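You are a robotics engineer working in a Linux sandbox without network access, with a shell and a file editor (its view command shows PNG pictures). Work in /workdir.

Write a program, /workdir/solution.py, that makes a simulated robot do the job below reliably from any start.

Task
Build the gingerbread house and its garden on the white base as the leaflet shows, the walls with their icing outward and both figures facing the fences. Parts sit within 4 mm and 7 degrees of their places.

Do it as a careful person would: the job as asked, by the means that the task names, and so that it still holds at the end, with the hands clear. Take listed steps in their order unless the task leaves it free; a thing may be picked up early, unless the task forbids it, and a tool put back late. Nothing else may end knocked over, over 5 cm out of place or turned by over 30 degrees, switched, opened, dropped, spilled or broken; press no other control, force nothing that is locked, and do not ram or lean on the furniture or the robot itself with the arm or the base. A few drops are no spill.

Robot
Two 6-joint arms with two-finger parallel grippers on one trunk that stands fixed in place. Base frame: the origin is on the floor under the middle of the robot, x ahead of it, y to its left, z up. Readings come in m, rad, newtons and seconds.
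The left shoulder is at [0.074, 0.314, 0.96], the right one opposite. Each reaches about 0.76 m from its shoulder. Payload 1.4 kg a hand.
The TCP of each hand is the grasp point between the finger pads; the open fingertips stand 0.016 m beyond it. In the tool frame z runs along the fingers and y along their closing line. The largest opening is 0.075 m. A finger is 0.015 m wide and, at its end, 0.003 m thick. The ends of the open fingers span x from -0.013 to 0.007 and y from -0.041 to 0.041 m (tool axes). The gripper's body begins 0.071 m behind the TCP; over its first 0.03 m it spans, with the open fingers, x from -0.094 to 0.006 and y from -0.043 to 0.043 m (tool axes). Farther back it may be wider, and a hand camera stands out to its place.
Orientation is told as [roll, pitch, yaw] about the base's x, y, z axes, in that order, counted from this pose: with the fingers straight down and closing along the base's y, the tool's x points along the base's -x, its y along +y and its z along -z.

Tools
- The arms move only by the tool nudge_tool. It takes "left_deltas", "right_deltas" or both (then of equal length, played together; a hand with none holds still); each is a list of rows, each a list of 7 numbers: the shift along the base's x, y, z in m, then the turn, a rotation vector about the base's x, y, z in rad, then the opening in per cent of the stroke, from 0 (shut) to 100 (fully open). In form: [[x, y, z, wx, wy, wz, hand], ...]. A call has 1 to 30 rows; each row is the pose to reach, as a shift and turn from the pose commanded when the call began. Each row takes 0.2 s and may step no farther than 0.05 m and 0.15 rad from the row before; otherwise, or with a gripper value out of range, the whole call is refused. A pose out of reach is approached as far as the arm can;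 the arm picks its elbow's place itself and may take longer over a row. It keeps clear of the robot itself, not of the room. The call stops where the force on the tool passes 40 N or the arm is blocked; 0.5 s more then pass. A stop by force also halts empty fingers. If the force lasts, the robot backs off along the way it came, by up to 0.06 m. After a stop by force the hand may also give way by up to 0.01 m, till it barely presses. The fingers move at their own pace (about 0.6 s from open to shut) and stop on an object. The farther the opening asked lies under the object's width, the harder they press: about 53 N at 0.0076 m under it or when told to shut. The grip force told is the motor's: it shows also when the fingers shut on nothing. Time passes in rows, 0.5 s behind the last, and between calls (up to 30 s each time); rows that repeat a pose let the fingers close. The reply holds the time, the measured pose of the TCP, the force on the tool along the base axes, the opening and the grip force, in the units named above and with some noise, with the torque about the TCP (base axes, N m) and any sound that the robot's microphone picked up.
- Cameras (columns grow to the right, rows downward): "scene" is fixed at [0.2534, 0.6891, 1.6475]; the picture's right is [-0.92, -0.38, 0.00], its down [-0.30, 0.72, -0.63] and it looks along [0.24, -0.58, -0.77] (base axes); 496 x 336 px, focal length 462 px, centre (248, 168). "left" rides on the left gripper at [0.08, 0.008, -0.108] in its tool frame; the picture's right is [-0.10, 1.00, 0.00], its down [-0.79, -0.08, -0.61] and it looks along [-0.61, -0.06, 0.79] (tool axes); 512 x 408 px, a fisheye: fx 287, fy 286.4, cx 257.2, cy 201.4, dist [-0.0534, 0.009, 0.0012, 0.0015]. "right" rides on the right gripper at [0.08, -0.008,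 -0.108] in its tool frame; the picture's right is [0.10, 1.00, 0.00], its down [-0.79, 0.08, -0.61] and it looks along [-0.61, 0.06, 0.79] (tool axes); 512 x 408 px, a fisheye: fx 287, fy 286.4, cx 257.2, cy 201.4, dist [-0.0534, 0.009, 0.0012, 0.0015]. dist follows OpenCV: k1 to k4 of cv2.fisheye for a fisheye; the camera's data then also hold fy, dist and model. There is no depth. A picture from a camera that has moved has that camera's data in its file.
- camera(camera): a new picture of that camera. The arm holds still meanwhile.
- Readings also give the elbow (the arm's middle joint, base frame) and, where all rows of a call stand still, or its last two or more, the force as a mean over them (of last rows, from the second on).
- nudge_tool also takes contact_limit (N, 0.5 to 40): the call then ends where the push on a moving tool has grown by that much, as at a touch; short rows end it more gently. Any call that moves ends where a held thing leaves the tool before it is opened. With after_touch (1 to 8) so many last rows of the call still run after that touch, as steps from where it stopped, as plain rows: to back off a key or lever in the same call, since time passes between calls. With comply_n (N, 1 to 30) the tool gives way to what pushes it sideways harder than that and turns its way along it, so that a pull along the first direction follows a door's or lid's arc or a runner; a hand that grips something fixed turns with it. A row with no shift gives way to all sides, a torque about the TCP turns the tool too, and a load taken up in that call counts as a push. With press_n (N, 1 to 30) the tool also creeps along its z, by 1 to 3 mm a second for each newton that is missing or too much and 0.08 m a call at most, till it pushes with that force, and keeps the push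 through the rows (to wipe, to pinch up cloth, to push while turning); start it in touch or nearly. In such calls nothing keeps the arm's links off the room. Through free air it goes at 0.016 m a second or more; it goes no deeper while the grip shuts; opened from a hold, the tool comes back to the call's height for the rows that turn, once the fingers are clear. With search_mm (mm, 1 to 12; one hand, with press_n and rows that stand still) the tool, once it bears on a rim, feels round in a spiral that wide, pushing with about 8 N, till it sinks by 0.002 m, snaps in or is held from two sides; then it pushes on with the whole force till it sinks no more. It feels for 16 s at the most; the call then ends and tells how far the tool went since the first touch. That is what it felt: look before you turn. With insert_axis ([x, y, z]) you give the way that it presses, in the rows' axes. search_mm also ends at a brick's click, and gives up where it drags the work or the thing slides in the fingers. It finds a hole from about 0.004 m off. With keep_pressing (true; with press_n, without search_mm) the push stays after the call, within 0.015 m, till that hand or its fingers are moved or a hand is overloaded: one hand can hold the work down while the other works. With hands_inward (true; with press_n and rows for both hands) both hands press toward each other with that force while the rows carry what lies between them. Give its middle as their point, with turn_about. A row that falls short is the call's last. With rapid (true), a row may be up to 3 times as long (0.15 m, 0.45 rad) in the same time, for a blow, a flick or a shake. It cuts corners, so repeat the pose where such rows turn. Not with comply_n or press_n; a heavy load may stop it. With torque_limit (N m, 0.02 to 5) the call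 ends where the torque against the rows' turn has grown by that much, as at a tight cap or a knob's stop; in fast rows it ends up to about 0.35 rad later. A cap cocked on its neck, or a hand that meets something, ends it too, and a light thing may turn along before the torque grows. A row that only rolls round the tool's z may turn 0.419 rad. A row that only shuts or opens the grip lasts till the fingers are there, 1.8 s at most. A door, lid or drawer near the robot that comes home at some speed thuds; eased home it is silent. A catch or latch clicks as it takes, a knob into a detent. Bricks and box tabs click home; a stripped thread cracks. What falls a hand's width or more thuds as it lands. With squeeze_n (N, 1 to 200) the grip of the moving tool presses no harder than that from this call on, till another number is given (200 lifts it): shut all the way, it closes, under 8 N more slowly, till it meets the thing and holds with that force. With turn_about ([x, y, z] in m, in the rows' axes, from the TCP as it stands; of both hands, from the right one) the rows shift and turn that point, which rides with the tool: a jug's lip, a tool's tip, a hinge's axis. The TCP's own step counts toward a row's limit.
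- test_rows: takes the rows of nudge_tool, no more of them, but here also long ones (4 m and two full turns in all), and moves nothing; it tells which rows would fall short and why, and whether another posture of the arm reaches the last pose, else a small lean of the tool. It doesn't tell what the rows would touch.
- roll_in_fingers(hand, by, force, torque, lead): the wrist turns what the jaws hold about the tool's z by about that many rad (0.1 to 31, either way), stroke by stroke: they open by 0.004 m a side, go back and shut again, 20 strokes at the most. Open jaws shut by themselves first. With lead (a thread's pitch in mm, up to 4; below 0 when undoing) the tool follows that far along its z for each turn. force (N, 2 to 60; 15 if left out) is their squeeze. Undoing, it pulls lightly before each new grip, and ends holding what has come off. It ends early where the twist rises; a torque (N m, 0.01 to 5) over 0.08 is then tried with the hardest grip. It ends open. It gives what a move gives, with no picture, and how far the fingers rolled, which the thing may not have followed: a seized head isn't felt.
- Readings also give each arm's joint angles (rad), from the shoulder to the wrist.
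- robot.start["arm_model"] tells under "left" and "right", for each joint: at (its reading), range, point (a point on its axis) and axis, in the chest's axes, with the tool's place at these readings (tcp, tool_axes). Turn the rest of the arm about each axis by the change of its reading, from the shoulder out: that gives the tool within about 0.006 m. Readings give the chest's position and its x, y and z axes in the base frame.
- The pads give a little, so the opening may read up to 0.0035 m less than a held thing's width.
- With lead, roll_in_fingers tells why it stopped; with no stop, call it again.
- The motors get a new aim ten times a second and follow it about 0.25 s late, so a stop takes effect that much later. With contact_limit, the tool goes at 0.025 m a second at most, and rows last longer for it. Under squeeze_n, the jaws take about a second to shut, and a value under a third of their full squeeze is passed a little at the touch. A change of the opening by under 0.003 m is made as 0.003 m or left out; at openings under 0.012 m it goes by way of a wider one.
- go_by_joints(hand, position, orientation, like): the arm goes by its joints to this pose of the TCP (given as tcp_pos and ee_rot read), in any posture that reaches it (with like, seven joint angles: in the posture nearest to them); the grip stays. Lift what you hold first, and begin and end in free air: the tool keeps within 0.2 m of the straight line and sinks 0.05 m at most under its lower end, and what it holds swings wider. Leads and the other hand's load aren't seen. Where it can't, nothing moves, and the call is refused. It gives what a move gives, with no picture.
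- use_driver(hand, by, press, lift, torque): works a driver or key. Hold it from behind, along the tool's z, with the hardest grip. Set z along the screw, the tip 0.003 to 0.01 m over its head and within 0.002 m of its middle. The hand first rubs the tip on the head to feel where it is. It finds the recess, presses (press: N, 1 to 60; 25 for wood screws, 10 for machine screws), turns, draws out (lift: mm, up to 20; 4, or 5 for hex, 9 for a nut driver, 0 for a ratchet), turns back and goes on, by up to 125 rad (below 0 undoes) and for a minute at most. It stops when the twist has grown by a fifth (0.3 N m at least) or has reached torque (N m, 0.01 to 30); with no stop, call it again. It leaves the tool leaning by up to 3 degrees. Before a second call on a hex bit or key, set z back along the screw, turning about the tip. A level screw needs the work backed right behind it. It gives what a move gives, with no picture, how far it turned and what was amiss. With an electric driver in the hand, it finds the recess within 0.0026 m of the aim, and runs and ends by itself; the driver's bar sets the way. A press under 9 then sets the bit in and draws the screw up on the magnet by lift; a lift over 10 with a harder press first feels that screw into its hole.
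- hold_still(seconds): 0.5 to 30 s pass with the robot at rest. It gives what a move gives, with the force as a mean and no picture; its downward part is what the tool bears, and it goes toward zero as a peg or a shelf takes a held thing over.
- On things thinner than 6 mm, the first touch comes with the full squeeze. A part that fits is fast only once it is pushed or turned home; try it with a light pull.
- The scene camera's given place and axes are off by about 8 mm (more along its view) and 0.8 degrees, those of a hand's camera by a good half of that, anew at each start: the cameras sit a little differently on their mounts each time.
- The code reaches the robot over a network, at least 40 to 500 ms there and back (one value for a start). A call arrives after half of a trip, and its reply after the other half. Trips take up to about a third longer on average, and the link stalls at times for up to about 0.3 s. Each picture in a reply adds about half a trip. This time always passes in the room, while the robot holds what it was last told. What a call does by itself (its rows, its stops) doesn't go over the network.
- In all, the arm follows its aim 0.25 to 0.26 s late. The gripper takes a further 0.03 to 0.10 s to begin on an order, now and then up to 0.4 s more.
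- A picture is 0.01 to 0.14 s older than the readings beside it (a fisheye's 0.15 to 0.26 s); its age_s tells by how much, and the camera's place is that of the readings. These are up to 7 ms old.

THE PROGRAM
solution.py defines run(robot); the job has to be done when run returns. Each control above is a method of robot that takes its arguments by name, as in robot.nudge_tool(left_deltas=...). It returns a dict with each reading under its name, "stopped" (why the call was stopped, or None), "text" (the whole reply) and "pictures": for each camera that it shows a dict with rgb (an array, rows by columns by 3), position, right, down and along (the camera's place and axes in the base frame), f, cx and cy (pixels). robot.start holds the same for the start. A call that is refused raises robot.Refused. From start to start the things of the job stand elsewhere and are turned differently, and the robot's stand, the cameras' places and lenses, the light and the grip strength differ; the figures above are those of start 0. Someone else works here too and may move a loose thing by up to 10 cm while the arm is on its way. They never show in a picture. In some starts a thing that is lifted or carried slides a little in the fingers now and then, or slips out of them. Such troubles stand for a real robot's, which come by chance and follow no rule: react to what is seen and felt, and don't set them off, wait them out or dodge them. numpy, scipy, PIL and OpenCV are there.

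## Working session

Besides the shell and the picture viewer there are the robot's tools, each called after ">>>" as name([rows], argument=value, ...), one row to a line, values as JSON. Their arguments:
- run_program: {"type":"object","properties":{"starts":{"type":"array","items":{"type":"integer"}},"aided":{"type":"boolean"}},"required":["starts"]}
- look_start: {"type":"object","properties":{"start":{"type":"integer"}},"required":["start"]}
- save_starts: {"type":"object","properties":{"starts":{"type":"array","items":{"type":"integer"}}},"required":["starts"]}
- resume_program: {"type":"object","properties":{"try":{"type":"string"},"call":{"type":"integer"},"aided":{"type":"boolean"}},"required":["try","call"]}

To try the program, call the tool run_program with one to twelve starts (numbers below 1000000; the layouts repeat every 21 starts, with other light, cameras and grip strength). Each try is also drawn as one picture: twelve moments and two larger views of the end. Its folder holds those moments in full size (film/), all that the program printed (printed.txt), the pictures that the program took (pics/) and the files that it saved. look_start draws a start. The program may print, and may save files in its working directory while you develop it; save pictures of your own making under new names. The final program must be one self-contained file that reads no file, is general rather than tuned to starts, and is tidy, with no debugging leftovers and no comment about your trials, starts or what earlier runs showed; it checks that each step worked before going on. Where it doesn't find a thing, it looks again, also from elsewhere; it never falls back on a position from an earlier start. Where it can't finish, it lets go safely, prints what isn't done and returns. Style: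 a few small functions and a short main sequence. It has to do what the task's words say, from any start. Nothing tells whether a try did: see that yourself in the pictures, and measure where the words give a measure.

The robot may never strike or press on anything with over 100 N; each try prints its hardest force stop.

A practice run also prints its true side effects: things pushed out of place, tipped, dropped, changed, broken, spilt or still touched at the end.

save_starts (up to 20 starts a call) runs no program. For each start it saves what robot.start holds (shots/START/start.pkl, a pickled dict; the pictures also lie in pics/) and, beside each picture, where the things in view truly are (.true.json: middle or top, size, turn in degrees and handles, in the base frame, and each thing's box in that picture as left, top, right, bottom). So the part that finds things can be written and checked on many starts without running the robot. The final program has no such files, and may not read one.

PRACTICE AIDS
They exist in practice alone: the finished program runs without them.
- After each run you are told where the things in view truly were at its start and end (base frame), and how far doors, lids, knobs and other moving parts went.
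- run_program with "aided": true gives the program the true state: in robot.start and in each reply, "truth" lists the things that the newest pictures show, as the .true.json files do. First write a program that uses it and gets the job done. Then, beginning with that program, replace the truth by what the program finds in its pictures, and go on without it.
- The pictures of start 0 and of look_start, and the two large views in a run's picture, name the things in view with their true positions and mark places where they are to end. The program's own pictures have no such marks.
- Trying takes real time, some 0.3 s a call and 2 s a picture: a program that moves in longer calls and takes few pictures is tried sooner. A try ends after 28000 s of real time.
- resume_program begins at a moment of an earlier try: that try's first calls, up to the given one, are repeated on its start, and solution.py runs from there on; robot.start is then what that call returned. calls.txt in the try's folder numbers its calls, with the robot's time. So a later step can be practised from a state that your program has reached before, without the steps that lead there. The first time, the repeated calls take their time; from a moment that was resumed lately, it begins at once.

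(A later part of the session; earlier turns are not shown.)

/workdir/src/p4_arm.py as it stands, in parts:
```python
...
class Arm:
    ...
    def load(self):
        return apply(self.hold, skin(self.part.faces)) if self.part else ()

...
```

```bash
cd /workdir; cat src/p7_plan.py src/p8_skills.py src/p9_main.py
```

```text
# ---------------------------------------------------------------- choosing arm, grip and stops

PAD = 8 * MM
LEANS = np.array([0] + [a * s for a in range(3, 34, 3) for s in (1, -1)]) * DEG
Grips = collections.namedtuple('Grips', 'tools widths costs')
Stance = collections.namedtuple('Stance', 'seat lean slant cage opening')
Leg = collections.namedtuple('Leg', 'cost part arm grip width source target')


def tool_on(point, yaw, tilt):
    """The tool's pose with the pads' middle at a point, closing at a yaw from the x axis and tilted about that line."""
    return spot(*point, yaw) @ spin(X, tilt * DEG) @ FINGERS_DOWN @ spin(Z, np.pi / 2) @ pose(-Z * PAD)


def grips(kind, points, widths, most=80, step=10):
    """Ways to hold a part, from points with their costs, yaws with the part's width there, and the greatest tilt."""
    found, outline = [], outline_points(SHAPES[kind])
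    for (point, cost), (yaw, width), tilt in itertools.product(points, widths.items(), range(-most, most + 1, step)):
        tool = tool_on(point, yaw, tilt)
        x, _, z = apply(inv(tool), outline).T
        if ((z > -55 * MM) | (x > 15 * MM) & (z > -85 * MM)).all():
            found.append((tool, width * MM, cost + 0.6 * (tilt / 60) ** 2 + 0.1 * tool[2, 0]))
    return Grips(*map(np.array, zip(*found)))


BY_FACES = {0: THICK, 180: THICK}
GRIPS = {
    'gable': grips('gable', [((0, 0, 80), 0), ((0, 0, 94), 0.3), ((0, 30, 70), 0.3), ((0, -30, 70), 0.3)], BY_FACES),
    'wall': grips('wall', [((0, y, 52), abs(y) / 60) for y in (0, 16, -16, 32, -32)], BY_FACES),
    'figure': grips('figure', [((0, 0, 45), 0)], BY_FACES, 80, 5),
    'fence': grips('fence', [((0, 0, 28), 0)], BY_FACES, 80, 5),
    'forked tree': grips('forked tree', [((0, 12, 54), 0), ((0, -12, 54), 0), ((0, 0, 36), 0.3)], BY_FACES),
    'pointed tree': grips('pointed tree', [((0, y * s, z), cost) for y, z, cost in ((18, 53, 0), (21, 26, 0.5)) for s in (1, -1)], BY_FACES),
    'stick': grips('stick', [((0, 0, 52), 0)], dict.fromkeys(range(0, 360, 20), 12), 60),
    'roof': grips('roof', [((0, 0, 18.5), 0)], dict.fromkeys(range(0, 360, 15), 20), 48, 4),
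    'chimney': grips('chimney', [((0, 0, 25), 0)], {0: 26, 90: 30, 180: 26, 270: 30}, 176, 4),
}


def sunk(seat, lean):
    """How high above its seat a leaning plate comes to rest in the slot."""
    reach = (seat.width - THICK * MM * np.cos(lean)) / np.tan(max(abs(lean), 1e-3)) - THICK * MM / 2 * np.sin(abs(lean)) + 1 * MM
    return max(0, seat.depth - reach) if lean else 0


def cages(arm, part, seat, tools, lean):
    """For each grip, the least leaning pose within reach whose open fingers stand on both sides of the upright plate, and that opening."""
    found, openings, points = np.zeros_like(tools), np.full(len(tools), np.inf), skin(part.faces)
    for more in np.radians([20, 16, 12, 8, 4, 0]):
        pivots = pose(at(tools, Z * PAD))
        leaning = pivots @ spin(Y, lean + np.sign(lean) * more) @ inv(pivots) @ tools
        x, y, z = np.moveaxis(apply(inv(leaning), points), -1, 0)
        between = (z < 18 * MM) & (x < 10 * MM) & (x > 1.2 * z - 28 * MM)
        low, high = np.where(between, y, 1).min(1), np.where(between, y, -1).max(1)
        leaning = leaning @ pose(np.outer((low + high) / 2, Y))
        good = (arm.joints(seat.pose @ leaning)[1] > 1 * MM) & (high - low < STROKE - 20 * MM)
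        found[good], openings[good] = leaning[good], (high - low)[good] + 18 * MM
    return found, openings


def slants(part, seat):
    """The poses, on its seat, that a part may take in the fingers: leaning in its slot, or turned by the closing jaws; each with a toll."""
    if part.name in OUTLINES and 0 < seat.depth <= GROOVE * MM:
        return [(lean, seat.above(sunk(seat, lean)) @ spin(Y, lean), (lean / (9 * DEG)) ** 2 + 0.3 * bool(lean)) for lean in LEANS]
    middle = pose(part.points.mean(0))
    turns = (0, 10, -10, 20, -20, 30, -30) if part.name == 'chimney' and seat is part.seat else (0,)
    return [(0, middle @ spin(seat.up, turn * DEG) @ inv(middle), (turn / 12) ** 2) for turn in turns]


def stances(arm, room, part, seat, holds):
    """For each of the grips, what it costs to hold the part at this seat, and how it is best done."""
    costs, best = np.full(len(holds.tools), np.inf), [None] * len(holds.tools)
    for lean, slant, toll in slants(part, seat):
        turned = pose(-seat.up * sunk(seat, lean)) @ slant
        q, leeway = arm.joints(seat.pose @ np.array([slant] + [place @ turned for place in seat.way])[:, None] @ holds.tools)
        k = np.nonzero((leeway.min(0) > 1 * MM) & (costs > toll + 0.2))[0]
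        if not len(k):
            continue
        cage, opening = cages(arm, part, seat, holds.tools[k], lean) if lean else (slant @ holds.tools[k], holds.widths[k] + 20 * MM + 0.035 * gap(slant, pose())[1])
        k, cage, opening = (values[opening < STROKE] for values in (k, cage, opening))
        if not len(k):
            continue
        free, spare = arm.joints(seat.pose @ np.array([cage, cage @ BACK]))
        clear = np.minimum(room.clearance(arm_points(arm, q[:, k], holds.widths[k])).min(0), room.clearance(arm_points(arm, free, opening)).min(0))
        spare = np.minimum(spare.min(0), leeway.min(0)[k])
        cost = toll + np.interp(clear / MM, (1.9, 2, 4, 6, 10), (1e3, 4, 1.5, 0.5, 0)) + np.interp(spare / MM, (0, 0.1, 4, 12), (1e3, 1, 0.4, 0))
        for i in np.nonzero(cost < np.minimum(costs[k], 100))[0]:
            costs[k[i]], best[k[i]] = cost[i], Stance(seat, lean, slant, cage[i], opening[i])
    return costs, best


def free_slots(scene, room, part):
    """Seats in the empty slots of the base and the racks that the part fits into."""
    foot, points = np.ptp(part.points[part.points[:, 2] < 1 * MM], axis=0) / MM, skin(part.faces)
    seats = [Seat(support, spot(x, y, z, yaw + 90 * (dx > dy)), depth, min(dx, dy))
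             for support, slots, z, depth in ((scene.base, BASE_SLOTS, BASE_TOP - GROOVE, GROOVE), (scene.board, RACK_SLOTS, 0, RACK_TOP))
             for x, y, dx, dy in slots for yaw in (0, 180) if 0 < min(dx, dy) - foot[0] < 4 and max(dx, dy) > foot[1] + 1]
    return [seat for seat in seats if room.clearance(apply(seat.pose, points[points[:, 2] > seat.depth + 10 * MM])) > 5 * MM]


def free_places(scene, room, part):
    """Seats on roomy level places of the board and the base: for each way to rest, one before the robot and one to each side."""
    seats, points = [], skin(part.faces)
    grid = np.array(list(itertools.product(range(-140, 101, 8), range(-296, 297, 8), [0]))) * MM
    rests = RESTS['chimney'][:3] if part.name == 'chimney' else [pose()]
    for (support, z), rest, yaw in itertools.product(((scene.board, 0), (scene.base, BASE_TOP)), rests, range(0, 360, 30)):
        places = lying(part, grid + Z * z * MM, rest, yaw)
        spread, top = apply(support.pose @ places, points), support.pose[2, 3] + z * MM
        borne = (abs(room.height(spread) - top) < 0.7 * MM).mean(-1) > (0.75 if part.name == 'roof' else 0.99)
        places = places[borne & (room.height(spread, 10 * MM).max(-1) < top + 1 * MM)]
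        distances = np.linalg.norm((support.pose @ places)[:, None, :2, 3] - [(0.45, 0), (0.48, 0.3), (0.48, -0.3)], axis=-1)
        seats += [Seat(support, places[k]) for k, best in set(zip(distances.argmin(0), distances.min(0))) if best < 0.17] if len(places) else []
    return seats


def plan(scene, part, goals):
    """The first leg of the cheapest way to bring a part to one of the goals, setting it down on the way to change the grip if that pays."""
    room, known = scene.room(part), {}

    def leg(source, target):
        legs = []
        for arm in scene.arms if source else [arm for arm in scene.arms if arm.part is part]:
            holds = GRIPS[part.name] if source else Grips(inv(arm.hold)[None], np.array([arm.opening]), np.zeros(1))
            for seat in (source, target):
                if (arm, seat, not source) not in known:
                    known[arm, seat, not source] = stances(arm, room, part, seat, holds) if seat else ([0], [None])
            (first, sources), (last, targets) = known[arm, source, not source], known[arm, target, not source]
            costs = holds.costs + first + last + 3 + scene.luck.uniform(0, min(part.mishaps, 2), len(holds.costs))
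            k = costs.argmin()
            legs.append(Leg(costs[k], part, arm, holds.tools[k], holds.widths[k], sources[k], targets[k]))
        return cheapest(legs)

    best = cheapest(leg(part.seat, goal) for goal in goals)
    for stops, toll in ((free_slots, 0), (free_places, 8 * (part.name in OUTLINES))):
        for stop in stops(scene, room, part) if best.cost > 7 + toll else ():
            first = leg(part.seat, stop)
            if first.cost + toll + 3 < best.cost:
                best = cheapest([best, first._replace(cost=first.cost + toll + cheapest(leg(stop, goal) for goal in goals).cost)])
    return best


def cheapest(legs):
    return min(legs, key=lambda leg: leg.cost)


# ---------------------------------------------------------------- picking up and putting down

HOVER = 5 * MM


def sway(part, seat, scale=1, rise=0.7):
    """How a part may have moved where it rests."""
    if seat.depth:
        return loose([part], part.pose, np.array([1, 1.5, rise]) * scale, np.array([rise / 1.5, 3, 0.6]) * scale)
    return loose([part], pose(part.middle), np.array([2, 2, 1]) * scale, np.array([1, 1, 2]) * scale)


def check_hold(scene, arms):
    """Looks at the kit and at how the part sits in the first arm's hand. A held roof shows a little narrower along the grip's line."""
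    arm, part, views = arms[0], arms[0].part, scene.look(*arms)
    pads, expected, fits = arm.tool @ pose(Z * PAD), part.pose, []
    squashed = np.eye(4) - 0.006 * arm.squeeze * (part.name == 'roof') * np.pad(np.outer(arm.hold[1, :3], arm.hold[1, :3]), (0, 1))
    for scale, reaches in ((1, (10, 4)), (4, (36, 14, 4))):
        part.pose, freedom = expected @ squashed, loose([part], pads, np.array([2, 0.7, 2]) * scale, np.array([0.6, 3, 0.6]) * scale)
        if part.name in ('roof', 'stick'):
            freedom = {part: np.c_[freedom[part], loose([part], expected, 0, Z * 2 * scale)[part]]}
        fits.append((scene.refine(views, part, freedom, reaches) - 0.02 * scale, part.pose @ np.linalg.inv(squashed)))
        if fits[0][0] > 0.45:
            break
    part.pose = leaders(fits)[0][1]
    arm.hold = inv(arm.tool) @ part.pose
    note('hold %s %.1f N' % (' '.join('%.2f' % f[0] for f in fits), arm.squeeze), arm.grip0 @ arm.hold, arm.part)


def close_in(arm, cage):
    """Brings the open fingers along their length to a pose."""
    arm.glide([cage @ BACK, cage @ pose(-Z * 12 * MM)], 0.3)
    for _ in range(4):
        arm.approach(cage @ pose(-Z * 12 * MM), cage)
        note('cage', inv(cage) @ arm.tool)
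        if gap(arm.tool @ pose(Z * PAD), cage @ pose(Z * PAD))[0] < 2 * MM:
            return


def pick(scene, leg):
    part, arm, stance, seat = leg.part, leg.arm, leg.source, leg.part.seat
    scene.ready(arm, seat.pose @ stance.cage, stance.opening)
    share = scene.refine(scene.look(arm), part, sway(part, seat))
    note('rest %.2f' % share, inv(seat.pose) @ part.pose, part)
    if share < 0.3 and not seat.depth:
        raise Lost(part)
    close_in(arm, part.pose @ stance.cage)
    if stance.lean:
        arm.glide([seat.pose @ stance.slant @ leg.grip], 0.15)
    if not arm.pinch(leg.width):
        arm.jaws(stance.opening)
        arm.glide([part.pose @ stance.cage, part.pose @ stance.cage @ BACK], 0.2)
        raise Lost(part)
    off = inv((seat.pose if stance.lean else part.pose) @ stance.slant @ leg.grip) @ arm.tool
    arm.part, arm.hold, part.seat = part, inv(leg.grip @ pose(off[:3, 3] * (1, 0, 1), rotvec(off) * Y)), None
    arm.grip0 = leg.grip
    arm.glide([seat.pose @ place @ inv(seat.pose) @ arm.tool for place in seat.way[::-1]], 0.25 if len(seat.way) == 1 else 0.12)
    note('lifted %.1f mm %.1f N' % (arm.opening / MM, arm.squeeze))


class Fitting:
    """Putting the part in an arm's hand on a seat, with the other arm watching."""

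    def __init__(self, scene, arm, stance):
        self.scene, self.arm, self.part, self.stance, self.seat = scene, arm, arm.part, stance, stance.seat
        self.rest, self.leaning = sunk(self.seat, stance.lean), spin(Y, stance.lean)
        self.ends = self.part.points[self.part.points[:, 2] < (1 * MM if self.seat.depth else 1)]
        scene.travel(arm, arm.joints(self.tool(self.seat.way[0]))[0])
        self.arms = scene.watch(arm, self.part, [self.tool(place) for place in self.seat.way + [pose(), self.seat.above(min(self.seat.depth, 0.04))]])
        check_hold(scene, self.arms)

    def tool(self, place):
        return self.seat.pose @ place @ self.leaning @ inv(self.arm.hold)

    def place(self):
        return inv(self.seat.pose) @ self.arm.tool @ self.arm.hold @ inv(self.leaning)

    def offsets(self):
        return apply(self.place(), self.ends) - self.ends

    def lower(self, height):
        self.arm.glide([pose(Z * (height - (self.offsets() @ self.seat.up).mean())) @ self.arm.tool], 0.08)

    def in_line(self, slack):
        if self.seat.depth:
            return (abs(self.offsets()).max(0)[:2] < np.array([1.3, 1.7]) * MM * slack).all()
        return np.linalg.norm(self.offsets() - self.seat.up * HOVER, axis=1).max() < 2.6 * MM * slack

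    def hover(self, attempt):
        """Comes to just over the seat; tells whether the part is seen to be in line with it."""
        way, hover = self.seat.way, self.seat.above(self.seat.depth + HOVER)
        if len(way) > 1:
            self.arm.glide([self.tool(place) for place in (way[-2::-1][:-1] if attempt else way[:1])], 0.2)
            self.arm.approach(self.tool(pose(Z * 15 * MM) @ way[1]), self.tool(way[1]))
            self.arm.glide([self.tool(place) for place in way[2:] + [hover]], 0.12)
        else:
            for higher in (HOVER * (not attempt), 0, 0):
                self.arm.approach(self.tool(way[0]), self.tool(self.seat.above(higher) @ hover))
                if not higher and self.in_line(1):
                    break
        check_hold(self.scene, self.arms)
        note('hover', self.place())
        return self.in_line(1 + attempt / 5)

    def sink(self, catch):
        """Lowers the part past a height where it may catch, rubbing it to and fro if it does."""
        height = max(self.rest - 3 * MM, catch - 8 * MM)
        self.lower(height)
        for size in (2, 3.5, 0):
            check_hold(self.scene, self.arms)
            note('down', self.place())
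            if self.offsets()[:, 2].max() < max(self.rest + 2 * MM, catch - 4 * MM):
                return True
            if size:
                self.arm.glide([self.tool(spot(x * size, y * size, height / MM)) for x, y in ((1, 0), (-1, 0), (0, 1), (0, -1), (0, 0))], 0.06)
        return False

    def release(self):
        self.lower(self.rest - 0.5 * MM * (not self.seat.depth))
        note('home', self.place())
        self.arm.let_go(self.stance.opening)
        self.part.seat, self.part.pose = self.seat, self.seat.pose
        if self.stance.lean:
            self.arm.glide([self.seat.pose @ self.stance.cage], 0.12)
        self.arm.glide([self.arm.tool @ BACK], 0.3)


def misfit(part, seat):
    """How far a part lies from a seat, as a share of what is allowed; it can't lie deeper than the seat."""
    shift = part.middle - at(seat.pose @ inv(part.pose), part.middle)
    return max(np.linalg.norm(np.maximum(shift, (-1, -1, 0))) / (4 * MM), gap(part.pose, seat.pose)[1] / (7 * DEG))


def verify(scene, part, views):
    """Checks that a part sits on its seat, in doubt from two more sides; if it doesn't, its seat becomes the place where it is."""
    seat = part.seat
    for scale, reaches in ((1.5, (10, 4)), (4, (24, 10, 4))):
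        part.pose = seat.pose
        share = scene.refine(views or scene.inspect(part.middle), part, sway(part, seat, scale, 2), reaches)
        note('placed %.2f off %.2f' % (share, misfit(part, seat)), inv(seat.pose) @ part.pose, part)
        if share > 0.35 and misfit(part, seat) < 0.75:
            return
        views = None
    if share < 0.35:
        raise Lost(part)
    place = seat.place if seat.depth else inv(seat.support.pose) @ part.pose
    part.seat = Seat(seat.support, place, seat.depth / MM, seat.width / MM, seat.way if seat.depth else ())


def put(scene, arm, stance):
    fitting = Fitting(scene, arm, stance)
    part, seat = fitting.part, fitting.seat
    if not any(fitting.hover(attempt) and all(map(fitting.sink, seat.catches)) for attempt in range(8)):
        arm.glide([fitting.tool(place) for place in seat.way[::-1]], 0.12)
        raise Trouble(f'the {part.name} does not go into its place')
    fitting.release()
    verify(scene, part, scene.look(*fitting.arms))


def pull_base(scene, distance):
    """Draws the base nearer by the ledge between a fence's slot and its edge."""
    base, room, shift = scene.base, scene.room(scene.base), pose(-scene.board.pose[:3, 0] * distance)
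    holds = np.array([tool_on((-102, y, BASE_TOP), yaw, tilt) for y in (30, -30) for yaw in (0, 180) for tilt in range(-20, 21, 5)])
    options = []
    for arm in scene.arms:
        q, leeway = arm.joints(np.array([base.pose @ holds, base.pose @ holds @ BACK, shift @ base.pose @ holds]))
        clear = room.clearance(arm_points(arm, q, 21 * MM)).min(0)
        options += [(min(a, 20 * MM) + min(b, 6 * MM) - 0.1 * (1 + hold[2, 2]), arm, hold) for a, b, hold in zip(leeway.min(0), clear, holds) if min(a, b) > 2 * MM]
    if not options:
        raise Trouble('the base is out of reach')
    _, arm, hold = leaders(options)[0]
    scene.ready(arm, base.pose @ hold, 21 * MM)
    scene.look(arm)
    close_in(arm, base.pose @ hold)
    arm.pinch(14 * MM)
    note('ledge %.1f mm %.1f N' % (arm.opening / MM, arm.squeeze))
    start, aim = arm.tool, arm.tool
    for _ in range(12):
        left = distance - (start - arm.tool)[:3, 3] @ scene.board.pose[:3, 0]
        note('pull %.1f %s' % (left / MM, arm.reply[arm.name + '_wrist_force']), inv(start) @ arm.tool)
        if left < 3 * MM:
            break
        aim = pose(-scene.board.pose[:3, 0] * min(left, 15 * MM)) @ aim
        arm.send(arm.joints(blend(arm.tool_at(arm.aim - arm.droop), aim, np.linspace(0.2, 1, 5)))[0] + arm.droop)
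    base.pose = pose((arm.tool - start)[:3, 3] * (1, 1, 0)) @ base.pose
    arm.let_go(21 * MM)
    arm.glide([arm.tool @ BACK], 0.2)
    scene.look(arm, reaches=(40, 14, 4), slid=6)
    note('base', inv(scene.board.pose) @ base.pose)
    scene.look(arm)
    note('base', inv(scene.board.pose) @ base.pose)


# ---------------------------------------------------------------- the job

def leaflet(base):
    """The leaflet's steps in their order: the kind of part, and the seats that would do for it."""
    def slot(x, y, yaws=(0, 180), depth=GROOVE, **more):
        return [Seat(base, spot(x, y, BASE_TOP - GROOVE, yaw), depth, 8, **more) for yaw in yaws]

    def on_top(place):
        return [Seat(base, place @ spot(0, 0, 0, yaw)) for yaw in (0, 180)]

    under_hooks = [[spot(12, 0, 80, turn), spot(12, 0, 22, turn), spot(0, 0, 24)] for turn in (28, -28)]
    return [('gable', slot(84.5, 0, [180])), ('gable', slot(-14.5, 0, [0])),
            *[('wall', [seat for way in under_hooks for seat in slot(35, 44.5 * side, [-90 * side], way=way)]) for side in (-1, 1)],
            *[('roof', on_top(spot(35, 30 * side, 94.5) @ spin(X, -side * 38.07 * DEG))) for side in (1, -1)],
            ('chimney', on_top(spot(35, 0, 115.2))),
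            ('forked tree', slot(40, -114)), ('pointed tree', slot(40, -114, (90, -90), 80, way=[spot(0, 0, 100)], catches=(44, GROOVE))),
            ('figure', slot(-45, -114, [0])), ('figure', slot(0, 112, [0])),
            ('stick', slot(-85, 120, range(0, 360, 90))), ('fence', slot(-90, 52)), ('fence', slot(-90, -52))]


def survey(scene):
    for arm in scene.arms:
        arm.follow([inverse(pose((0.24, 0.5 * arm.side, 0.99)) @ FINGERS_DOWN, arm.side)[0]])
    scene.find_kit()
    for arm in scene.arms:
        scene.park(scene.other(arm))
        scene.calibrate(arm)
    checkpoint(scene, 'calibrated')
    for part in scene.parts:
        if not part.seat:
            find(scene, part)


def recover(scene, leg, lost):
    """After a mishap: sets down a part that is still held, or clears the hand and looks for the part."""
    arm, part = leg.arm, leg.part
    if arm.part and not lost:
        room = scene.room()
        stop = plan(scene, part, free_slots(scene, room, part) or free_places(scene, room, part))
        if stop.cost == np.inf:
            raise Trouble(f'there is no place to set the {part.name} down')
        return put(scene, arm, stop.target)
    if arm.part:
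        part.pose = arm.tool @ arm.hold
        arm.let_go(leg.width + 20 * MM)
    arm.glide([arm.tool @ BACK], 0.2)
    find(scene, part, [leg.source.seat, leg.target.seat])


def bring(scene, parts, goals):
    """Brings the handiest of the parts to one of the goals, in as many legs as it takes."""
    for _ in range(10):
        leg = cheapest(plan(scene, part, goals) for part in parts)
        if leg.cost == np.inf:
            raise Trouble(f'no arm can bring the {leg.part.name} to its place')
        say(leg.part.name, desc(leg))
        parts = [leg.part]
        try:
            pick(scene, leg)
            put(scene, leg.arm, leg.target)
        except Trouble as trouble:
            say('MISHAP', trouble)
            leg.part.mishaps += 1
            recover(scene, leg, isinstance(trouble, Lost))
        checkpoint(scene, 'put')
        if leg.part.seat in goals:
            return leg.part
    raise Trouble(f'the {parts[0].name} could not be brought to its place')


def draw_near(scene):
    """Pulls a base that stands far off nearer, after clearing the gap before it."""
    if scene.base.pose[0, 3] > 0.54:
        for part in scene.parts:
            x, y, _ = at(inv(scene.base.pose), part.middle) / MM
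            if not part.seat.depth and x < -110 and abs(y) < 175:
                places = free_places(scene, scene.room(part), part)
                bring(scene, [part], [seat for seat in places if seat.up[2] > 0.9 and abs(seat.place[1, 3]) > 200 * MM])
        pull_base(scene, 42 * MM)
```

```bash
cd /workdir; cat dev/mk.sh dev/m6.py dev/m7.py; ls dev tmp | head -100; cat dev/harness.py 2>/dev/null | head -120
```

```text
#!/bin/bash
# usage: dev/mk.sh main.py  -> solution.py = sources + harness + main
cd /workdir; (echo "import os; os.environ['OMP_NUM_THREADS']=os.environ['OPENBLAS_NUM_THREADS']='1'"; cat src/p*.py; echo; echo 'cv2.setNumThreads(1)'; cat dev/harness.py "$1") > solution.py; python3 -c "import ast;ast.parse(open('/workdir/solution.py').read())"
def run(robot):
    robot=begin(robot)
    try:
        S=Scene(robot);survey(S);checkpoint(S,'found')
        for p in S.parts[11:]: note('FOUND '+p.name,inv(S.board.pose)@p.pose,p)
        draw_near(S);checkpoint(S,'near');done=[]
        for kind,goals in leaflet(S.base):
            try: done.append(bring(S,[p for p in S.parts if p.name==kind and p not in done],goals))
            except Trouble as e:
                say('TROUBLE',e)
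                if any(a.part for a in S.arms): break
        for a in S.arms: S.park(a)
    except Exception: say(traceback.format_exc())
    finally: finish()
def run(robot):
    robot=begin(robot,39)
    try:
        S=restore('/workdir/runs/032_start11/ck_39.pkl');done=[]
        for p in S.parts: p.faces=SHAPES[p.name]
        for kind,goals in leaflet(S.base)[:7]:
            try: done.append(bring(S,[p for p in S.parts if p.name==kind and p not in done],goals))
            except Trouble as e:
                say('TROUBLE',e)
                if any(a.part for a in S.arms): break
    except Exception: say(traceback.format_exc())
    finally: finish()
dev:
__pycache__
base.py
calls.py
ctl0.py
ctl1.py
ed.py
edgeres.py
face.py
g1.py
g2.py
harness.py
holds.py
kin.py
lib0.py
m1.py
m2.py
m3.py
m4.py
m5.py
m6.py
m7.py
mk.sh
mont.py
off.py
pair.py
pl.py
refit.py
show.py
sum.py
tex.py
vis0.py

tmp:
F.pkl
G.npy
a.png
a.py
a.txt
all.png
b.png
b.py
b.txt
c.py
cal.pkl
d.py
e.py
e1.py
e2.py
e3.py
f.py
f1.py
f2.py
f3.py
f4.py
f5.py
g.py
g1.py
g2.py
g3.py
g4.py
g5.py
h.py
h2.py
j.py
k.py
load.txt
m.png
m1.png
m2.png
p1.py
q.py
r1.py
r11.pkl
r2.py
r3.py
r4.py
rel.py
s0.png
src_v1
t.py
t2.py
t2b.py
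t3.py
truth.txt
# dev harness: appended to the sources; logs, checkpoints, overlays
import pickle,time,sys,os,traceback,json
np.set_printoptions(precision=1,suppress=True,linewidth=220)
class Spy:
    def __init__(s,robot,n=0): s.robot=robot;s.start=robot.start;s.Refused=robot.Refused;s.n=n;s.truth={};s.log=[]
    def __getattr__(s,k):
        f=getattr(s.robot,k)
        def g(**kw):
            s.n+=1;r=f(**kw)
            if k=='camera': s.truth=r.get('truth')
            else: s.log.append((s.n,kw,{a:b for a,b in r.items() if a not in('pictures','truth')}))
            if r.get('stopped'): say('STOPPED',r['stopped'])
            return r
        return g
OUT=None;SPY=None;T0=time.time()
def say(*a):
    print('[%d]'%SPY.n,*a,file=OUT,flush=True)
def six(t): return '%s %s'%(t[:3,3]*1e3,rotvec(t)/DEG)
NAMES={'roof':'roof panel','forked tree':'forked','pointed tree':'pointed'}
def note(tag,t=None,part=None):
    e=''
    if part is not None:
        P=outline_points(part.faces);c=at(part.pose,(P.min(0)+P.max(0))/2);tr=truth(NAMES.get(part.name,part.name),c)
        if tr: e='| est-true %s yaw %.1f tilt %.0f/%s'%((c-tr['centre'])*1e3,(np.degrees(np.arctan2(part.pose[1,0],part.pose[0,0]))-tr['yaw']+45)%90-45,np.degrees(np.arccos(min(1,part.pose[2,2]))),tr['tilt'])
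    say(' ',tag,six(t) if t is not None else '',e)
def truth(name,near):
    tr=SPY.truth;tr=tr.get('things',tr) if isinstance(tr,dict) else tr
    c=[t for t in tr or [] if name in t['name']]
    return min(c,key=lambda t:np.linalg.norm(np.array(t['centre'])-near)) if c else None
def strip(scene):
    for a in scene.arms: a.robot=None;a.reply={k:v for k,v in a.reply.items() if k not in('pictures','truth')}
class Pk(pickle.Pickler):
    def persistent_id(s,o):
        if isinstance(o,type) and o.__name__ in('Arm','Scene','Seat','Body','View','Face') and globals().get(o.__name__) is o: return 'c'+o.__name__
        if isinstance(o,Spy): return 'spy'
        if isinstance(o,list):
            for k,v in dict(SHAPES,board=BOARD,base=BASE,table=TABLE).items():
                if o is v: return 'f'+k
class Un(pickle.Unpickler):
    def persistent_load(s,p): return SPY if p=='spy' else globals()[p[1:]] if p[0]=='c' else dict(SHAPES,board=BOARD,base=BASE,table=TABLE)[p[1:]]
def checkpoint(scene,tag):
    for a in scene.arms: a.reply={k:v for k,v in a.reply.items() if k not in('pictures','truth')}
    with open('ck_%d.pkl'%SPY.n,'wb') as f: Pk(f).dump(scene)
    say('CHECKPOINT',tag,'real %.0f cpu %.0f clock %.0f'%(time.time()-T0,time.process_time(),max(a.reply['clock'] for a in scene.arms)))
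def restore(f):
    scene=Un(open(f,'rb')).load()
    for b in scene.parts+[scene.board,scene.base]: b.points=outline_points(b.faces);b.mishaps=getattr(b,'mishaps',0)
    for a in scene.arms:
        if not hasattr(a,'friction'): a.friction,a.droop=np.array([5, 15, 10, 9, 9.5, 8]) * 1e-3, np.array([0, -3.5, -6, 0, 0, 0]) * 1e-3
    return scene
SHOTS=[]
_fit=fit
def fit(views,bodies,masks,freedoms,reaches=(14,4)):
    r=_fit(views,bodies,masks,freedoms,reaches)
    for v in views:
        if not hasattr(v,'n'): v.n=SPY.n
        SHOTS.append((v.n,v.pose.copy(),[(b.name,b.pose.copy()) for b in bodies+masks],[m.pose.copy() for m in v.masks],{b.name:a for b,a in r[1].items() if b.name in('base','board')}))
    return r
def begin(robot,n=0):
    global OUT,SPY
    OUT=open('out.txt','w');SPY=Spy(robot,n);return SPY
def finish():
    pickle.dump((SHOTS,SPY.log),open('log.pkl','wb'));say('END real %.0f cpu %.0f'%(time.time()-T0,time.process_time()))
def desc(l):
    if l.source is None: l=l._replace(source=l.target)
    g=l.grip;return str((at(g,Z*PAD)*1e3).round())+' %s c%.1f tilt%3d cam%s lean %d/%d open %d/%d to %s'%(l.arm.name[0],l.cost,np.degrees(np.arccos(-g[2,2])),'dn' if g[2,0]<0 else 'up',round(l.source.lean/DEG),round(l.target.lean/DEG),l.source.opening/MM,l.target.opening/MM,(l.target.seat.place[:2,3]*1e3).round())
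```

View /workdir/start0/pics/000_scene.png

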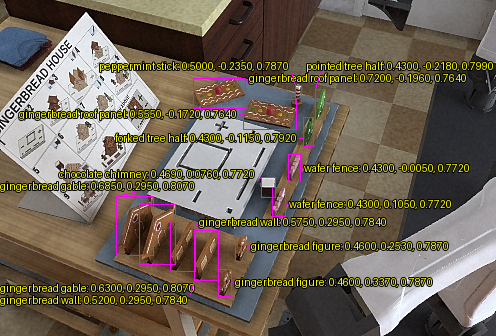

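```bash
cd /workdir; cat dev/pl.py tmp/t2.py dev/sum.py dev/ed.py; python3 - <<'E'
import json,glob,numpy as np
for s in range(20):
    f=glob.glob('shots/%d/**/*scene*.true.json'%s,recursive=True)[0]
    t=json.load(open(f));t=t.get('things',t) if isinstance(t,dict) else t
    o=[]
    for a in t:
        if 'roof' in a['name'] or 'chimney' in a['name']:
            c=np.array(a['centre']);d=min(np.hypot(c[0]-.06,c[1]-y) for y in(.3,-.3))
            o.append('%s (%.3f %.3f %.3f) y%4.0f t%s d%.3f'%(a['name'].split()[1][:4],*c,a['yaw'],a.get('tilt'),d))
    print(s,' | '.join(o))
E
```

```text
exec(open('/workdir/dev/base.py').read())
def desc(l):
    g=l.grip;return '%s:%s%.1f t%d %s%s'%(l.part.name[:3],l.arm.name[0],l.cost,np.degrees(np.arccos(-g[2,2])),'L%d/%d'%(round(l.source.lean/DEG),round(l.target.lean/DEG)) if l.source.lean or l.target.lean else '','' if l.target.seat in goals else '>%s'%(l.target.seat.place[:2,3]*1e3).round())
class R: pass
def loose_of(s):
    T={}
    for f in glob.glob(f'/workdir/shots/{s}/pics/*.true.json'):
        d=json.load(open(f));d=d.get('things',d) if isinstance(d,dict) else d
        for t in d: T[t['name'],tuple(np.round(t['centre'],3))]=t
    return [t for t in T.values() if 'roof' in t['name']]+[t for t in T.values() if 'chim' in t['name']]
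def setup(s,pull=None):
    r=R();r.start=pickle.load(open(f'/workdir/shots/{s}/start.pkl','rb'));S=Scene(r);K=pose((*ORG[s],.752));S.board.pose=K
    S.base.pose=pose(pull if pull is not None else -X*(0.042 if ORG[s][0]>.54 else 0))@K
    for p in S.parts[:11]: p.pose=p.seat.pose
    for p,t in zip(S.parts[11:],loose_of(s)):
        c=np.array(t['centre']);rest=pose() if t['tilt']<45 else RESTS['chimney'][1 if s==2 else 2]
        if s in(0,10) and p.name=='chimney': c[:2]=at(K,(-.13,-.25,0))[:2]
        p.pose=lying(p,np.r_[c[:2],.752 if t['tilt']<45 else .74],rest,{2:18+90,12:0,15:-63}[s] if t['tilt']>45 else t['yaw']+90);p.seat=Seat(S.board,inv(K)@p.pose)
    return S
exec(open('/workdir/dev/pl.py').read())
for s in map(int,sys.argv[1:]):
    S=setup(s);out=[];done=[];t0=time.time()
    for kind,goals in leaflet(S.base):
        C=[p for p in S.parts if p.name==kind and p not in done]
        for _ in range(3):
            l=cheapest(plan(S,p,goals) for p in C)
            if l.cost==np.inf: out.append('FAIL '+kind);l.part.seat=goals[0];l.part.pose=goals[0].pose;break
            if l.cost>(7.6 if kind[0]=='p' else 4.5): out.append(desc(l))
            C=[l.part];l.part.seat=l.target.seat;l.part.pose=l.part.seat.pose
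            if l.part.seat in goals: break
        done.append(l.part)
    print(s,ORG[s],'%.0fs'%(time.time()-t0),' '.join(out),flush=True)
# usage: sum.py run  ; short summary of each start of a run
import sys,glob,re
for d in sorted(glob.glob('/workdir/runs/%s*'%sys.argv[1].replace('_','_start'))):
    try: L=open(d+'/out.txt').read().split('\n')
    except Exception: print(d,'no out');continue
    st=int(d.split('start')[1]);ck=[l for l in L if 'CHECKPOINT' in l]
    print('==',d.split('/')[-1],'layout',st%21,'legs',sum('CHECKPOINT put' in l for l in L),'hovers',sum(' hover ' in l for l in L),ck[-1].split('CHECKPOINT')[1] if ck else '')
    cur=''
    for i,l in enumerate(L):
        m=re.match(r'\[\d+\] ([a-z ]+) \[',l)
        if m: cur=m[1]
        p=re.search(r'pinch .* > ([\d.]+) mm ([\d.]+) N ([\d.]+) s',l);o=re.search(r'placed ([\d.]+) off ([\d.]+)',l)
        if any(k in l for k in('MISHAP','TROUBLE','Error','NOT DONE')) or 'STOPPED' in l and 'left the tool' not in l or p and (float(p[2])<2.6 or float(p[2])>6.5 and float(p[1])<20 and cur not in('stick','chimney')) or o and (float(o[1])<=.35 or float(o[2])>=.75): print('   ',cur,l[:130])
def sub(f,a,b):
    f='/workdir/src/'+[x for x in __import__('os').listdir('/workdir/src') if x.startswith(f)][0]
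    s=open(f).read();assert s.count(a)==1,(f,a,s.count(a));open(f,'w').write(s.replace(a,b))
def cut(f,a,b,new):
    f='/workdir/src/'+[x for x in __import__('os').listdir('/workdir/src') if x.startswith(f)][0]
    s=open(f).read();i=s.index(a);j=s.index(b,i) if b else len(s);open(f,'w').write(s[:i]+new+s[j:])
0 roof (0.555 -0.172 0.764) y  96 t0 d0.511 | roof (0.720 -0.196 0.764) y -44 t0 d0.668 | chim (0.469 0.076 0.772) y  18 t0 d0.466
1 roof (0.487 -0.348 0.764) y   0 t0 d0.430 | roof (0.621 -0.340 0.764) y 116 t0 d0.562 | chim (0.295 -0.412 0.772) y -88 t0 d0.260
2 roof (0.437 -0.348 0.764) y   0 t0 d0.380 | roof (0.566 -0.368 0.764) y 151 t0 d0.511 | chim (0.635 -0.233 0.755) y  18 t90 d0.579
3 roof (0.537 -0.298 0.764) y   0 t0 d0.477 | roof (0.647 -0.298 0.764) y   0 t0 d0.587 | chim (0.416 -0.354 0.772) y -84 t0 d0.360
4 roof (0.537 -0.298 0.764) y   0 t0 d0.477 | roof (0.676 -0.310 0.764) y 100 t0 d0.616 | chim (0.431 -0.288 0.772) y-154 t0 d0.371
5 roof (0.587 -0.248 0.764) y   0 t0 d0.530 | roof (0.708 -0.263 0.764) y  36 t0 d0.649 | chim (0.467 -0.233 0.772) y 101 t0 d0.412
6 roof (0.437 -0.298 0.764) y   0 t0 d0.377 | roof (0.613 -0.324 0.761) y-176 t13 d0.554 | chim (0.531 -0.337 0.772) y 118 t0 d0.472
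7 roof (0.430 -0.329 0.764) y 172 t0 d0.371 | roof (0.547 -0.298 0.764) y   0 t0 d0.487 | chim (0.337 -0.379 0.772) y-158 t0 d0.288
8 roof (0.537 -0.248 0.764) y   0 t0 d0.480 | roof (0.681 -0.204 0.764) y -90 t0 d0.628 | chim (0.461 -0.322 0.772) y-165 t0 d0.402
9 roof (0.587 -0.348 0.764) y   0 t0 d0.529 | roof (0.703 -0.354 0.764) y 151 t0 d0.645 | chim (0.518 -0.346 0.772) y -15 t0 d0.460
10 roof (0.514 -0.258 0.764) y  90 t0 d0.456 | roof (0.647 -0.298 0.764) y   0 t0 d0.587 | chim (0.418 -0.092 0.772) y -94 t0 d0.414
11 roof (0.437 -0.248 0.764) y   0 t0 d0.381 | roof (0.567 -0.230 0.764) y -71 t0 d0.512 | chim (0.344 -0.194 0.772) y  81 t0 d0.303
12 roof (0.537 -0.298 0.764) y   0 t0 d0.477 | roof (0.695 -0.353 0.764) y -94 t0 d0.637 | chim (0.734 -0.185 0.753) y -97 t90 d0.684
13 roof (0.587 -0.198 0.764) y   0 t0 d0.537 | roof (0.732 -0.195 0.764) y  61 t0 d0.680 | chim (0.498 -0.158 0.772) y -90 t0 d0.460
14 roof (0.487 -0.248 0.764) y   0 t0 d0.430 | roof (0.615 -0.237 0.764) y   2 t0 d0.559 | chim (0.367 -0.185 0.772) y -74 t0 d0.328
15 roof (0.487 -0.148 0.764) y   0 t0 d0.453 | roof (0.597 -0.148 0.764) y   0 t0 d0.558 | chim (0.685 -0.091 0.753) y -63 t90 d0.659
16 roof (0.587 -0.248 0.764) y   0 t0 d0.530 | roof (0.757 -0.237 0.763) y  -9 t14 d0.700 | chim (0.483 -0.199 0.772) y  79 t0 d0.435
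17 roof (0.537 -0.248 0.764) y   0 t0 d0.480 | roof (0.659 -0.258 0.764) y 167 t0 d0.600 | chim (0.419 -0.218 0.772) y 155 t0 d0.368
18 roof (0.487 -0.298 0.764) y   0 t0 d0.427 | roof (0.597 -0.298 0.764) y   0 t0 d0.537 | chim (0.363 -0.094 0.772) y  90 t0 d0.366
19 roof (0.487 -0.348 0.764) y   0 t0 d0.430 | roof (0.597 -0.348 0.764) y   0 t0 d0.539 | chim (0.369 -0.425 0.772) y-156 t0 d0.333
```

```bash
cd /workdir; for s in 210 224 215; do echo == $s; grep -v -e 'look \[' -e ' hold ' -e ' cage ' -e pinch -e lifted -e ' rest ' -e CHECK -e guess -e ' home ' -e ' hover ' -e ' down ' runs/036_start$s/out.txt | cut -c1-170 | head -60; done
```

```text
== 210
[46]   FOUND roof [ -54.9 -222.3    0.7] [0.4 0.2 6.1] | est-true [ 1.8 10.8  0.7] yaw 0.8 tilt 0/0
[46]   FOUND roof [ 111.1 -247.    -0.4] [ 0.5  0.6 45.9] | est-true [ 3.2 12.1 -0.4] yaw 0.5 tilt 1/0
[46]   FOUND chimney [-142.2   25.9   -0.4] [  0.1  -0.4 107.6] | est-true [-2.5  9.9 -0.4] yaw 0.3 tilt 0/0
[46] chimney [ 0.  0. 25.] r c4.8 tilt 20 camdn lean 0/0 open 46/46 to [ -68. -296.]
[75]   placed 0.83 off 0.75 [ 2.6 -0.9  0.7] [-0.7  0.8  0.6] | est-true [ 2.5 10.2  0.7] yaw 1.3 tilt 1/0
[81]   placed 0.82 off 0.65 [ 2.1 -0.9  1. ] [-1.4  0.7  0.5] | est-true [2.  9.9 1. ] yaw 1.1 tilt 2/0
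[92]   ledge 16.1 mm 34.0 N  
[92]   pull 42.0 [0.4, 1.9, 0.9] [0. 0. 0.] [0. 0. 0.] 
[93]   pull 40.7 [7.1, -1.5, 0.6] [-0.7 -1.3  0.2] [-2.2 -0.9  0.2] 
[94]   pull 38.1 [4.8, 0.9, -0.7] [ 0.1 -3.9  0.7] [-4.7 -1.6  0.7] 
[95]   pull 33.4 [9.8, -0.8, -1.1] [-1.  -8.6  0.6] [-6.5 -1.7  0.5] 
[96]   pull 20.1 [11.5, -2.4, 0.1] [ -1.7 -21.9   0.4] [-7.  -1.8  0.2] 
[97]   pull 5.3 [10.1, -2.3, 0.5] [ -2.4 -36.7   0.6] [-7.  -2.1 -0.1] 
[98]   pull -0.9 [8.9, -0.3, 0.1] [ -2.6 -42.9   0.9] [-6.8 -1.9 -0.1] 
[101]   base [-37.6  -0.2  -0. ] [0.  0.  1.4] 
[102]   base [-37.7  -0.2  -0. ] [0.  0.  1.4] 
[102] gable [ 0.  0. 80.] l c12.4 tilt 20 camup lean -15/21 open 32/42 to [84.  0.]
[133]   placed 0.60 off 0.12 [ 0.5  0.  -3.1] [ 0.5 -0.6 -0.1] | est-true [-0.4 12.5 -3.1] yaw 1.1 tilt 1/0
[133] gable [ 0.  0. 80.] l c11.5 tilt  9 camup lean -24/-6 open 39/27 to [-14.   0.]
[170]   placed 0.77 off 0.11 [-0.3  0.2 -1.2] [-0.2  0.2 -0. ] | est-true [-1.6 10.7 -1.2] yaw 1.1 tilt 0/0
[170] wall [  0. -32.  52.] l c8.6 tilt 50 camdn lean 0/-3 open 27/26 to [ 35. -44.]
[201] STOPPED stopped in row 15 (left hand): the held thing left the tool; the commanded pose is now the measured one
[212]   placed 0.88 off 0.19 [ 0.5 -0.6 -0.5] [-0.1 -0.1  0.2] | est-true [-0.1 11.5 -0.5] yaw 1.6 tilt 0/0
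[212] wall [ 0. 16. 52.] l c5.2 tilt 39 camdn lean -6/0 open 25/27 to [35. 44.]
[264]   placed 0.86 off 0.11 [ 0.1  0.1 -0.9] [ 0.2 -0.7  0.2] | est-true [ 0.2 10.5 -0.9] yaw 0.3 tilt 1/0
[264] roof [ 0.  0. 19.] r c6.2 tilt  3 camup lean 0/0 open 40/40 to [ -60. -104.]
[296]   placed 0.92 off 0.61 [-2.4 -0.2 -0.9] [0.2 0.  0. ] | est-true [ 0.8 10.1 -0.9] yaw 0.3 tilt 0/0
[296] roof [ 0.  0. 18.] l c3.2 tilt 27 camdn lean 0/0 open 40/40 to [35. 30.]
[324]   placed 0.82 off 0.25 [ 0.1 -0.9 -1.8] [1.8 0.1 0.1] | est-true [-1.4 11.  -0.2] yaw 0.1 tilt 40/40
[324] TROUBLE no arm can bring the roof to its place
[324] chimney [ 0.  0. 25.] r c6.5 tilt 12 camdn lean 0/0 open 46/46 to [-76. -96.]
[346]   placed 0.76 off 0.53 [-2.1  0.6 -0.1] [-1.2  0.5 -1. ] | est-true [ 1.2 10.1 -0.1] yaw 1.1 tilt 1/0
[346] chimney [ 0.  0. 25.] l c3.5 tilt 43 camdn lean 0/0 open 50/50 to [35.  0.]
[398] MISHAP the chimney does not go into its place
[418]   placed 0.69 off 0.45 [ 1.5  0.8 -0.2] [-0.1  0.4 -0.9] | est-true [-0.2  9.4 -0.2] yaw 0.2 tilt 0/0
[418] chimney [ 0.  0. 25.] l c3.7 tilt 43 camdn lean 0/0 open 50/50 to [35.  0.]
[441]   placed 0.08 off 0.28 [-0.5 -0.9  0.4] [-0.1 -0.2 -0.3] | est-true [ 1.7  9.  93.6] yaw -0.2 tilt 0/0
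[446]   placed 0.07 off 2.94 [-9.8 -7.   0.8] [0.5 1.3 3.9] | est-true [10.4 15.8 94. ] yaw 4.0 tilt 1/0
[446] MISHAP the chimney is lost
[508] TROUBLE the chimney was not found
[508] forked tree [  0. -12.  54.] r c6.0 tilt 50 camdn lean 0/-12 open 27/30 to [  40. -114.]
[543]   placed 0.75 off 0.26 [0.2 0.3 1. ] [ 0.2 -0.4 -0.1] | est-true [ 2.  10.7  1. ] yaw 1.2 tilt 0/0
[543] pointed tree [  0. -18.  53.] r c6.5 tilt 59 camdn lean 6/0 open 28/27 to [  40. -114.]
[584]   placed 0.68 off 0.18 [-0.   0.3  0. ] [-0.5 -0.1 -0.1] | est-true [ 0.8 12.4  0. ] yaw 0.8 tilt 1/0
[584] figure [ 0.  0. 45.] l c6.9 tilt 20 camdn lean 0/-15 open 27/32 to [ -45. -114.]
[616]   placed 0.72 off 0.16 [ 0.8 -0.1 -0.1] [-0.1 -0.2  0.3] | est-true [ 1.  10.5 -0.1] yaw 1.3 tilt 0/0
[616] figure [ 0.  0. 45.] l c3.1 tilt 24 camup lean 0/0 open 27/27 to [  0. 112.]
[654]   placed 0.64 off 0.31 [0.8 0.4 0.9] [-0.1 -0.1 -0. ] | est-true [-1.8 11.6  0.9] yaw 1.0 tilt 0/0
[654] stick [ 0.  0. 52.] r c3.3 tilt 50 camdn lean 0/0 open 32/32 to [-85. 120.]
[684]   placed 0.42 off 0.32 [ 0.2  1.  -0.4] [-0.2  0.6 -0. ] | est-true [-2.9 10.5 -0.4] yaw 0.1 tilt 1/0
[684] fence [ 0.  0. 28.] l c3.4 tilt  0 camdn lean 0/0 open 27/27 to [-90.  52.]
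[713]   placed 0.52 off 0.26 [ 0.1 -0.9 -1.4] [-0.   1.2 -0.1] | est-true [-1.4 10.2 -1.4] yaw 0.6 tilt 1/0
[713] fence [ 0.  0. 28.] r c4.0 tilt 20 camdn lean 0/0 open 27/27 to [-90. -52.]
[765]   placed 0.52 off 0.30 [-0.  -0.3 -1.5] [0.  2.1 0.2] | est-true [ 0.9 10.  -1.5] yaw 1.4 tilt 2/0
[767] END real 3086 cpu 367
== 224
[47]   FOUND roof [ -22.7 -248.5   -1.6] [ 0.  -0.  89.7] | est-true [ 9.7 -2.  -1.6] yaw 0.2 tilt 0/0
[47]   FOUND roof [ 106.5 -237.5   -0.3] [ 0.   0.2 91.9] | est-true [10.8 -1.  -0.3] yaw 0.3 tilt 0/0
[47]   FOUND chimney [-142.3 -184.     0.1] [ 0.1 -0.2 26.2] | est-true [ 9.5 -1.5  0.1] yaw 10.7 tilt 0/0
[47] gable [ 0.  0. 80.] l c4.9 tilt 29 camup lean -3/6 open 26/28 to [84.  0.]
[90]   placed 0.54 off 0.13 [ 1.1 -0.  -2.2] [-0.1 -0.9 -0.1] | est-true [ 7.7 -0.8 -2.2] yaw 0.4 tilt 1/0
[90] gable [ 0.  0. 80.] l c3.9 tilt 29 camdn lean -3/0 open 26/27 to [-14.   0.]
[137]   placed 0.80 off 0.21 [ 1.   0.4 -1.6] [-0.2 -0.5 -0.5] | est-true [ 9.  -1.  -1.6] yaw -0.1 tilt 1/0
[137] wall [  0. -16.  52.] l c4.2 tilt 39 camdn lean 0/0 open 27/27 to [ 35. -44.]
[171]   placed 0.85 off 0.16 [ 0.6  0.  -0.7] [-0.5 -0.2  0. ] | est-true [ 8.8 -0.4 -0.7] yaw 0.9 tilt 1/0
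[171] wall [ 0. 16. 52.] l c3.6 tilt 29 camdn lean 0/0 open 27/27 to [35. 44.]
[182] STOPPED stopped in row 1 (left hand): the held thing left the tool; the commanded pose is now the measured one
[202]   placed 0.77 off 0.05 [-0.  -0.1 -0.7] [-0.  -0.2  0.3] | est-true [ 7.5 -1.4 -0.7] yaw 0.9 tilt 0/0
[202] roof [ 0.  0. 18.] r c6.0 tilt  0 camdn lean 0/0 open 40/40 to [-68.   0.]
[227]   placed 0.84 off 0.49 [ 0.9  1.8 -1. ] [ 0.3  0.  -0.1] | est-true [ 7.6 -3.  -1. ] yaw 0.6 tilt 0/0
[227] roof [ 0.  0. 18.] l c3.0 tilt  8 camdn lean 0/0 open 40/40 to [35. 30.]
[251]   placed 0.91 off 0.27 [-0.1  1.5 -1.4] [-1.9  0.2  0.1] | est-true [ 8.1 -1.9 -0.3] yaw 0.3 tilt 40/40
[251] roof [ 0.  0. 18.] r c3.1 tilt 20 camdn lean 0/0 open 40/40 to [ 35. -30.]
[263] STOPPED stopped in row 1 (right hand): the held thing left the tool; the commanded pose is now the measured one
[278]   placed 0.92 off 0.40 [ 1.5 -0.6 -2. ] [ 2.1  0.2 -0.3] | est-true [ 8.7 -0.3 -0.3] yaw 0.4 tilt 40/40
[278] chimney [ 0.  0. 25.] r c6.6 tilt  3 camup lean 0/0 open 50/50 to [ -36. -296.]
[302]   placed 0.74 off 0.32 [-0.3 -0.4  1. ] [ 0.2 -1.  -0.1] | est-true [ 9.9 -3.4  1. ] yaw 0.4 tilt 1/0
[302] chimney [ 0.  0. 25.] r c3.4 tilt 36 camdn lean 0/0 open 50/50 to [35.  0.]
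[357] MISHAP the chimney does not go into its place
[402] TROUBLE the chimney does not go into its place
[405] END real 1694 cpu 179
== 215
[39]   FOUND roof [ -23.2 -248.3   -0.2] [ 0.7  0.3 90.1] | est-true [-5.6 -8.3 -0.2] yaw -0.8 tilt 1/0
[39]   FOUND roof [  98.7 -263.9    0.2] [  0.1   0.3 125.6] | est-true [ -5.1 -10.7   0.2] yaw -1.2 tilt 0/0
[39]   FOUND chimney [-143.5 -233.7    0.1] [-1.   0.1 11. ] | est-true [-5.8 -6.6  0.1] yaw -0.8 tilt 1/0
[50]   ledge 12.2 mm 0.5 N  
[50]   pull 42.0 [-2.8, -2.4, 4.4] [-0.  0.  0.] [0. 0. 0.] 
[51]   pull 40.8 [5.8, 0.3, 2.7] [-0.7  1.2 -0.9] [ 1.9 -0.6 -0.8] 
[52]   pull 30.4 [6.9, 1.9, 1.1] [-1.5 11.6 -0. ] [ 3.  -0.4 -1.3] 
[53]   pull 0.9 [6.8, 3.9, -1.7] [ 6.2 41.2 10.3] [ 0.4  1.1 -0.4] 
[56]   base [-0.5 -0.1 -0. ] [ 0.   0.  -0.1] 
[57]   base [-0.1 -0.2 -0. ] [ 0.   0.  -0.1] 
[57] gable [ 0.  0. 94.] l c21.6 tilt 39 camdn lean -21/30 open 28/44 to [84.  0.]
[92]   placed 0.58 off 0.09 [ 0.2 -0.4 -2.5] [-0.2 -0.3  0.5] | est-true [-0.1 -9.6 -2.5] yaw -0.3 tilt 0/0
[92] gable [ 0.  0. 80.] l c13.7 tilt 39 camdn lean -24/-12 open 39/31 to [-14.   0.]
[125]   placed 0.82 off 0.83 [ 0.4 -0.6 -1. ] [-0.3 -3.9 -0.4] | est-true [-1.  -8.4 -1.1] yaw -1.3 tilt 4/4
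[130]   placed 0.64 off 0.87 [ 0.4  1.5 -3.5] [ 0.3 -3.8  0.3] | est-true [-1.4 -7.8 -3.6] yaw -0.5 tilt 4/4
[130] gable [ 0.  0. 94.] r c4.2 tilt 70 camdn lean 0/0 open 27/27 to [-14.   0.]
[163]   placed 0.70 off 0.18 [ 0.   0.3 -1.7] [0.3 0.7 0. ] | est-true [-1.3 -9.1 -1.7] yaw -0.8 tilt 1/0
[163] wall [ 0.  0. 52.] l c19.1 tilt 20 camdn lean 0/0 open 27/27 to [-140.    8.]
[172] STOPPED stopped in row 1 (left hand): the held thing left the tool; the commanded pose is now the measured one
[191]   placed 0.53 off 0.65 [ 2.7 -0.9 -1.1] [-0.1 -0.5  0. ] | est-true [-2.1 -6.4 -1.1] yaw -0.8 tilt 0/0
[191] wall [  0. -16.  52.] r c8.1 tilt 39 camdn lean 0/-18 open 27/28 to [ 35. -44.]
[202] STOPPED stopped in row 1 (right hand): the held thing left the tool; the commanded pose is now the measured one
[212] STOPPED stopped in row 2 (right hand): the held thing left the tool; the commanded pose is now the measured one
[237] STOPPED stopped in row 5 (right hand): the held thing left the tool; the commanded pose is now the measured one
[254] STOPPED stopped in row 5 (right hand): the held thing left the tool; the commanded pose is now the measured one
[262] MISHAP the wall does not go into its place
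[263] STOPPED stopped in row 30 (right hand): the arm was blocked; the commanded pose is now the measured one
[263] TROUBLE the right arm was stopped: stopped in row 30 (right hand): the arm was blocked; the commanded pose is now the measured one
[265] Traceback (most recent call last):
  File "solution.py", line 1544, in run
    for a in S.arms: S.park(a)
                     ~~~~~~^^^
  File "solution.py", line 881, in park
    self.travel(arm, goal)
    ~~~~~~~~~~~^^^^^^^^^^^
  File "solution.py", line 865, in travel
    arm.follow(route(arm, room, goal, arm.load()), opening=opening)
    ~~~~~~~~~~^^^^^^^^^^^^^^^^^^^^^^^^^^^^^^^^^^^^^^^^^^^^^^^^^^^^^
  File "solution.py", line 693, in follow
    self.send(aims + [aims[-1], aims[-1], path[-1] + self.droop], **options)
    ~~~~~~~~~^^^^^^^^^^^^^^^^^^^^^^^^^^^^^^^^^^^^^^^^^^^^^^^^^^^^^^^^^^^^^^^
  File "solution.py", line 683, in send
    raise Lost(self.part)
<run_path>.Lost: the wall is lost

[265] END real 1203 cpu 94
```

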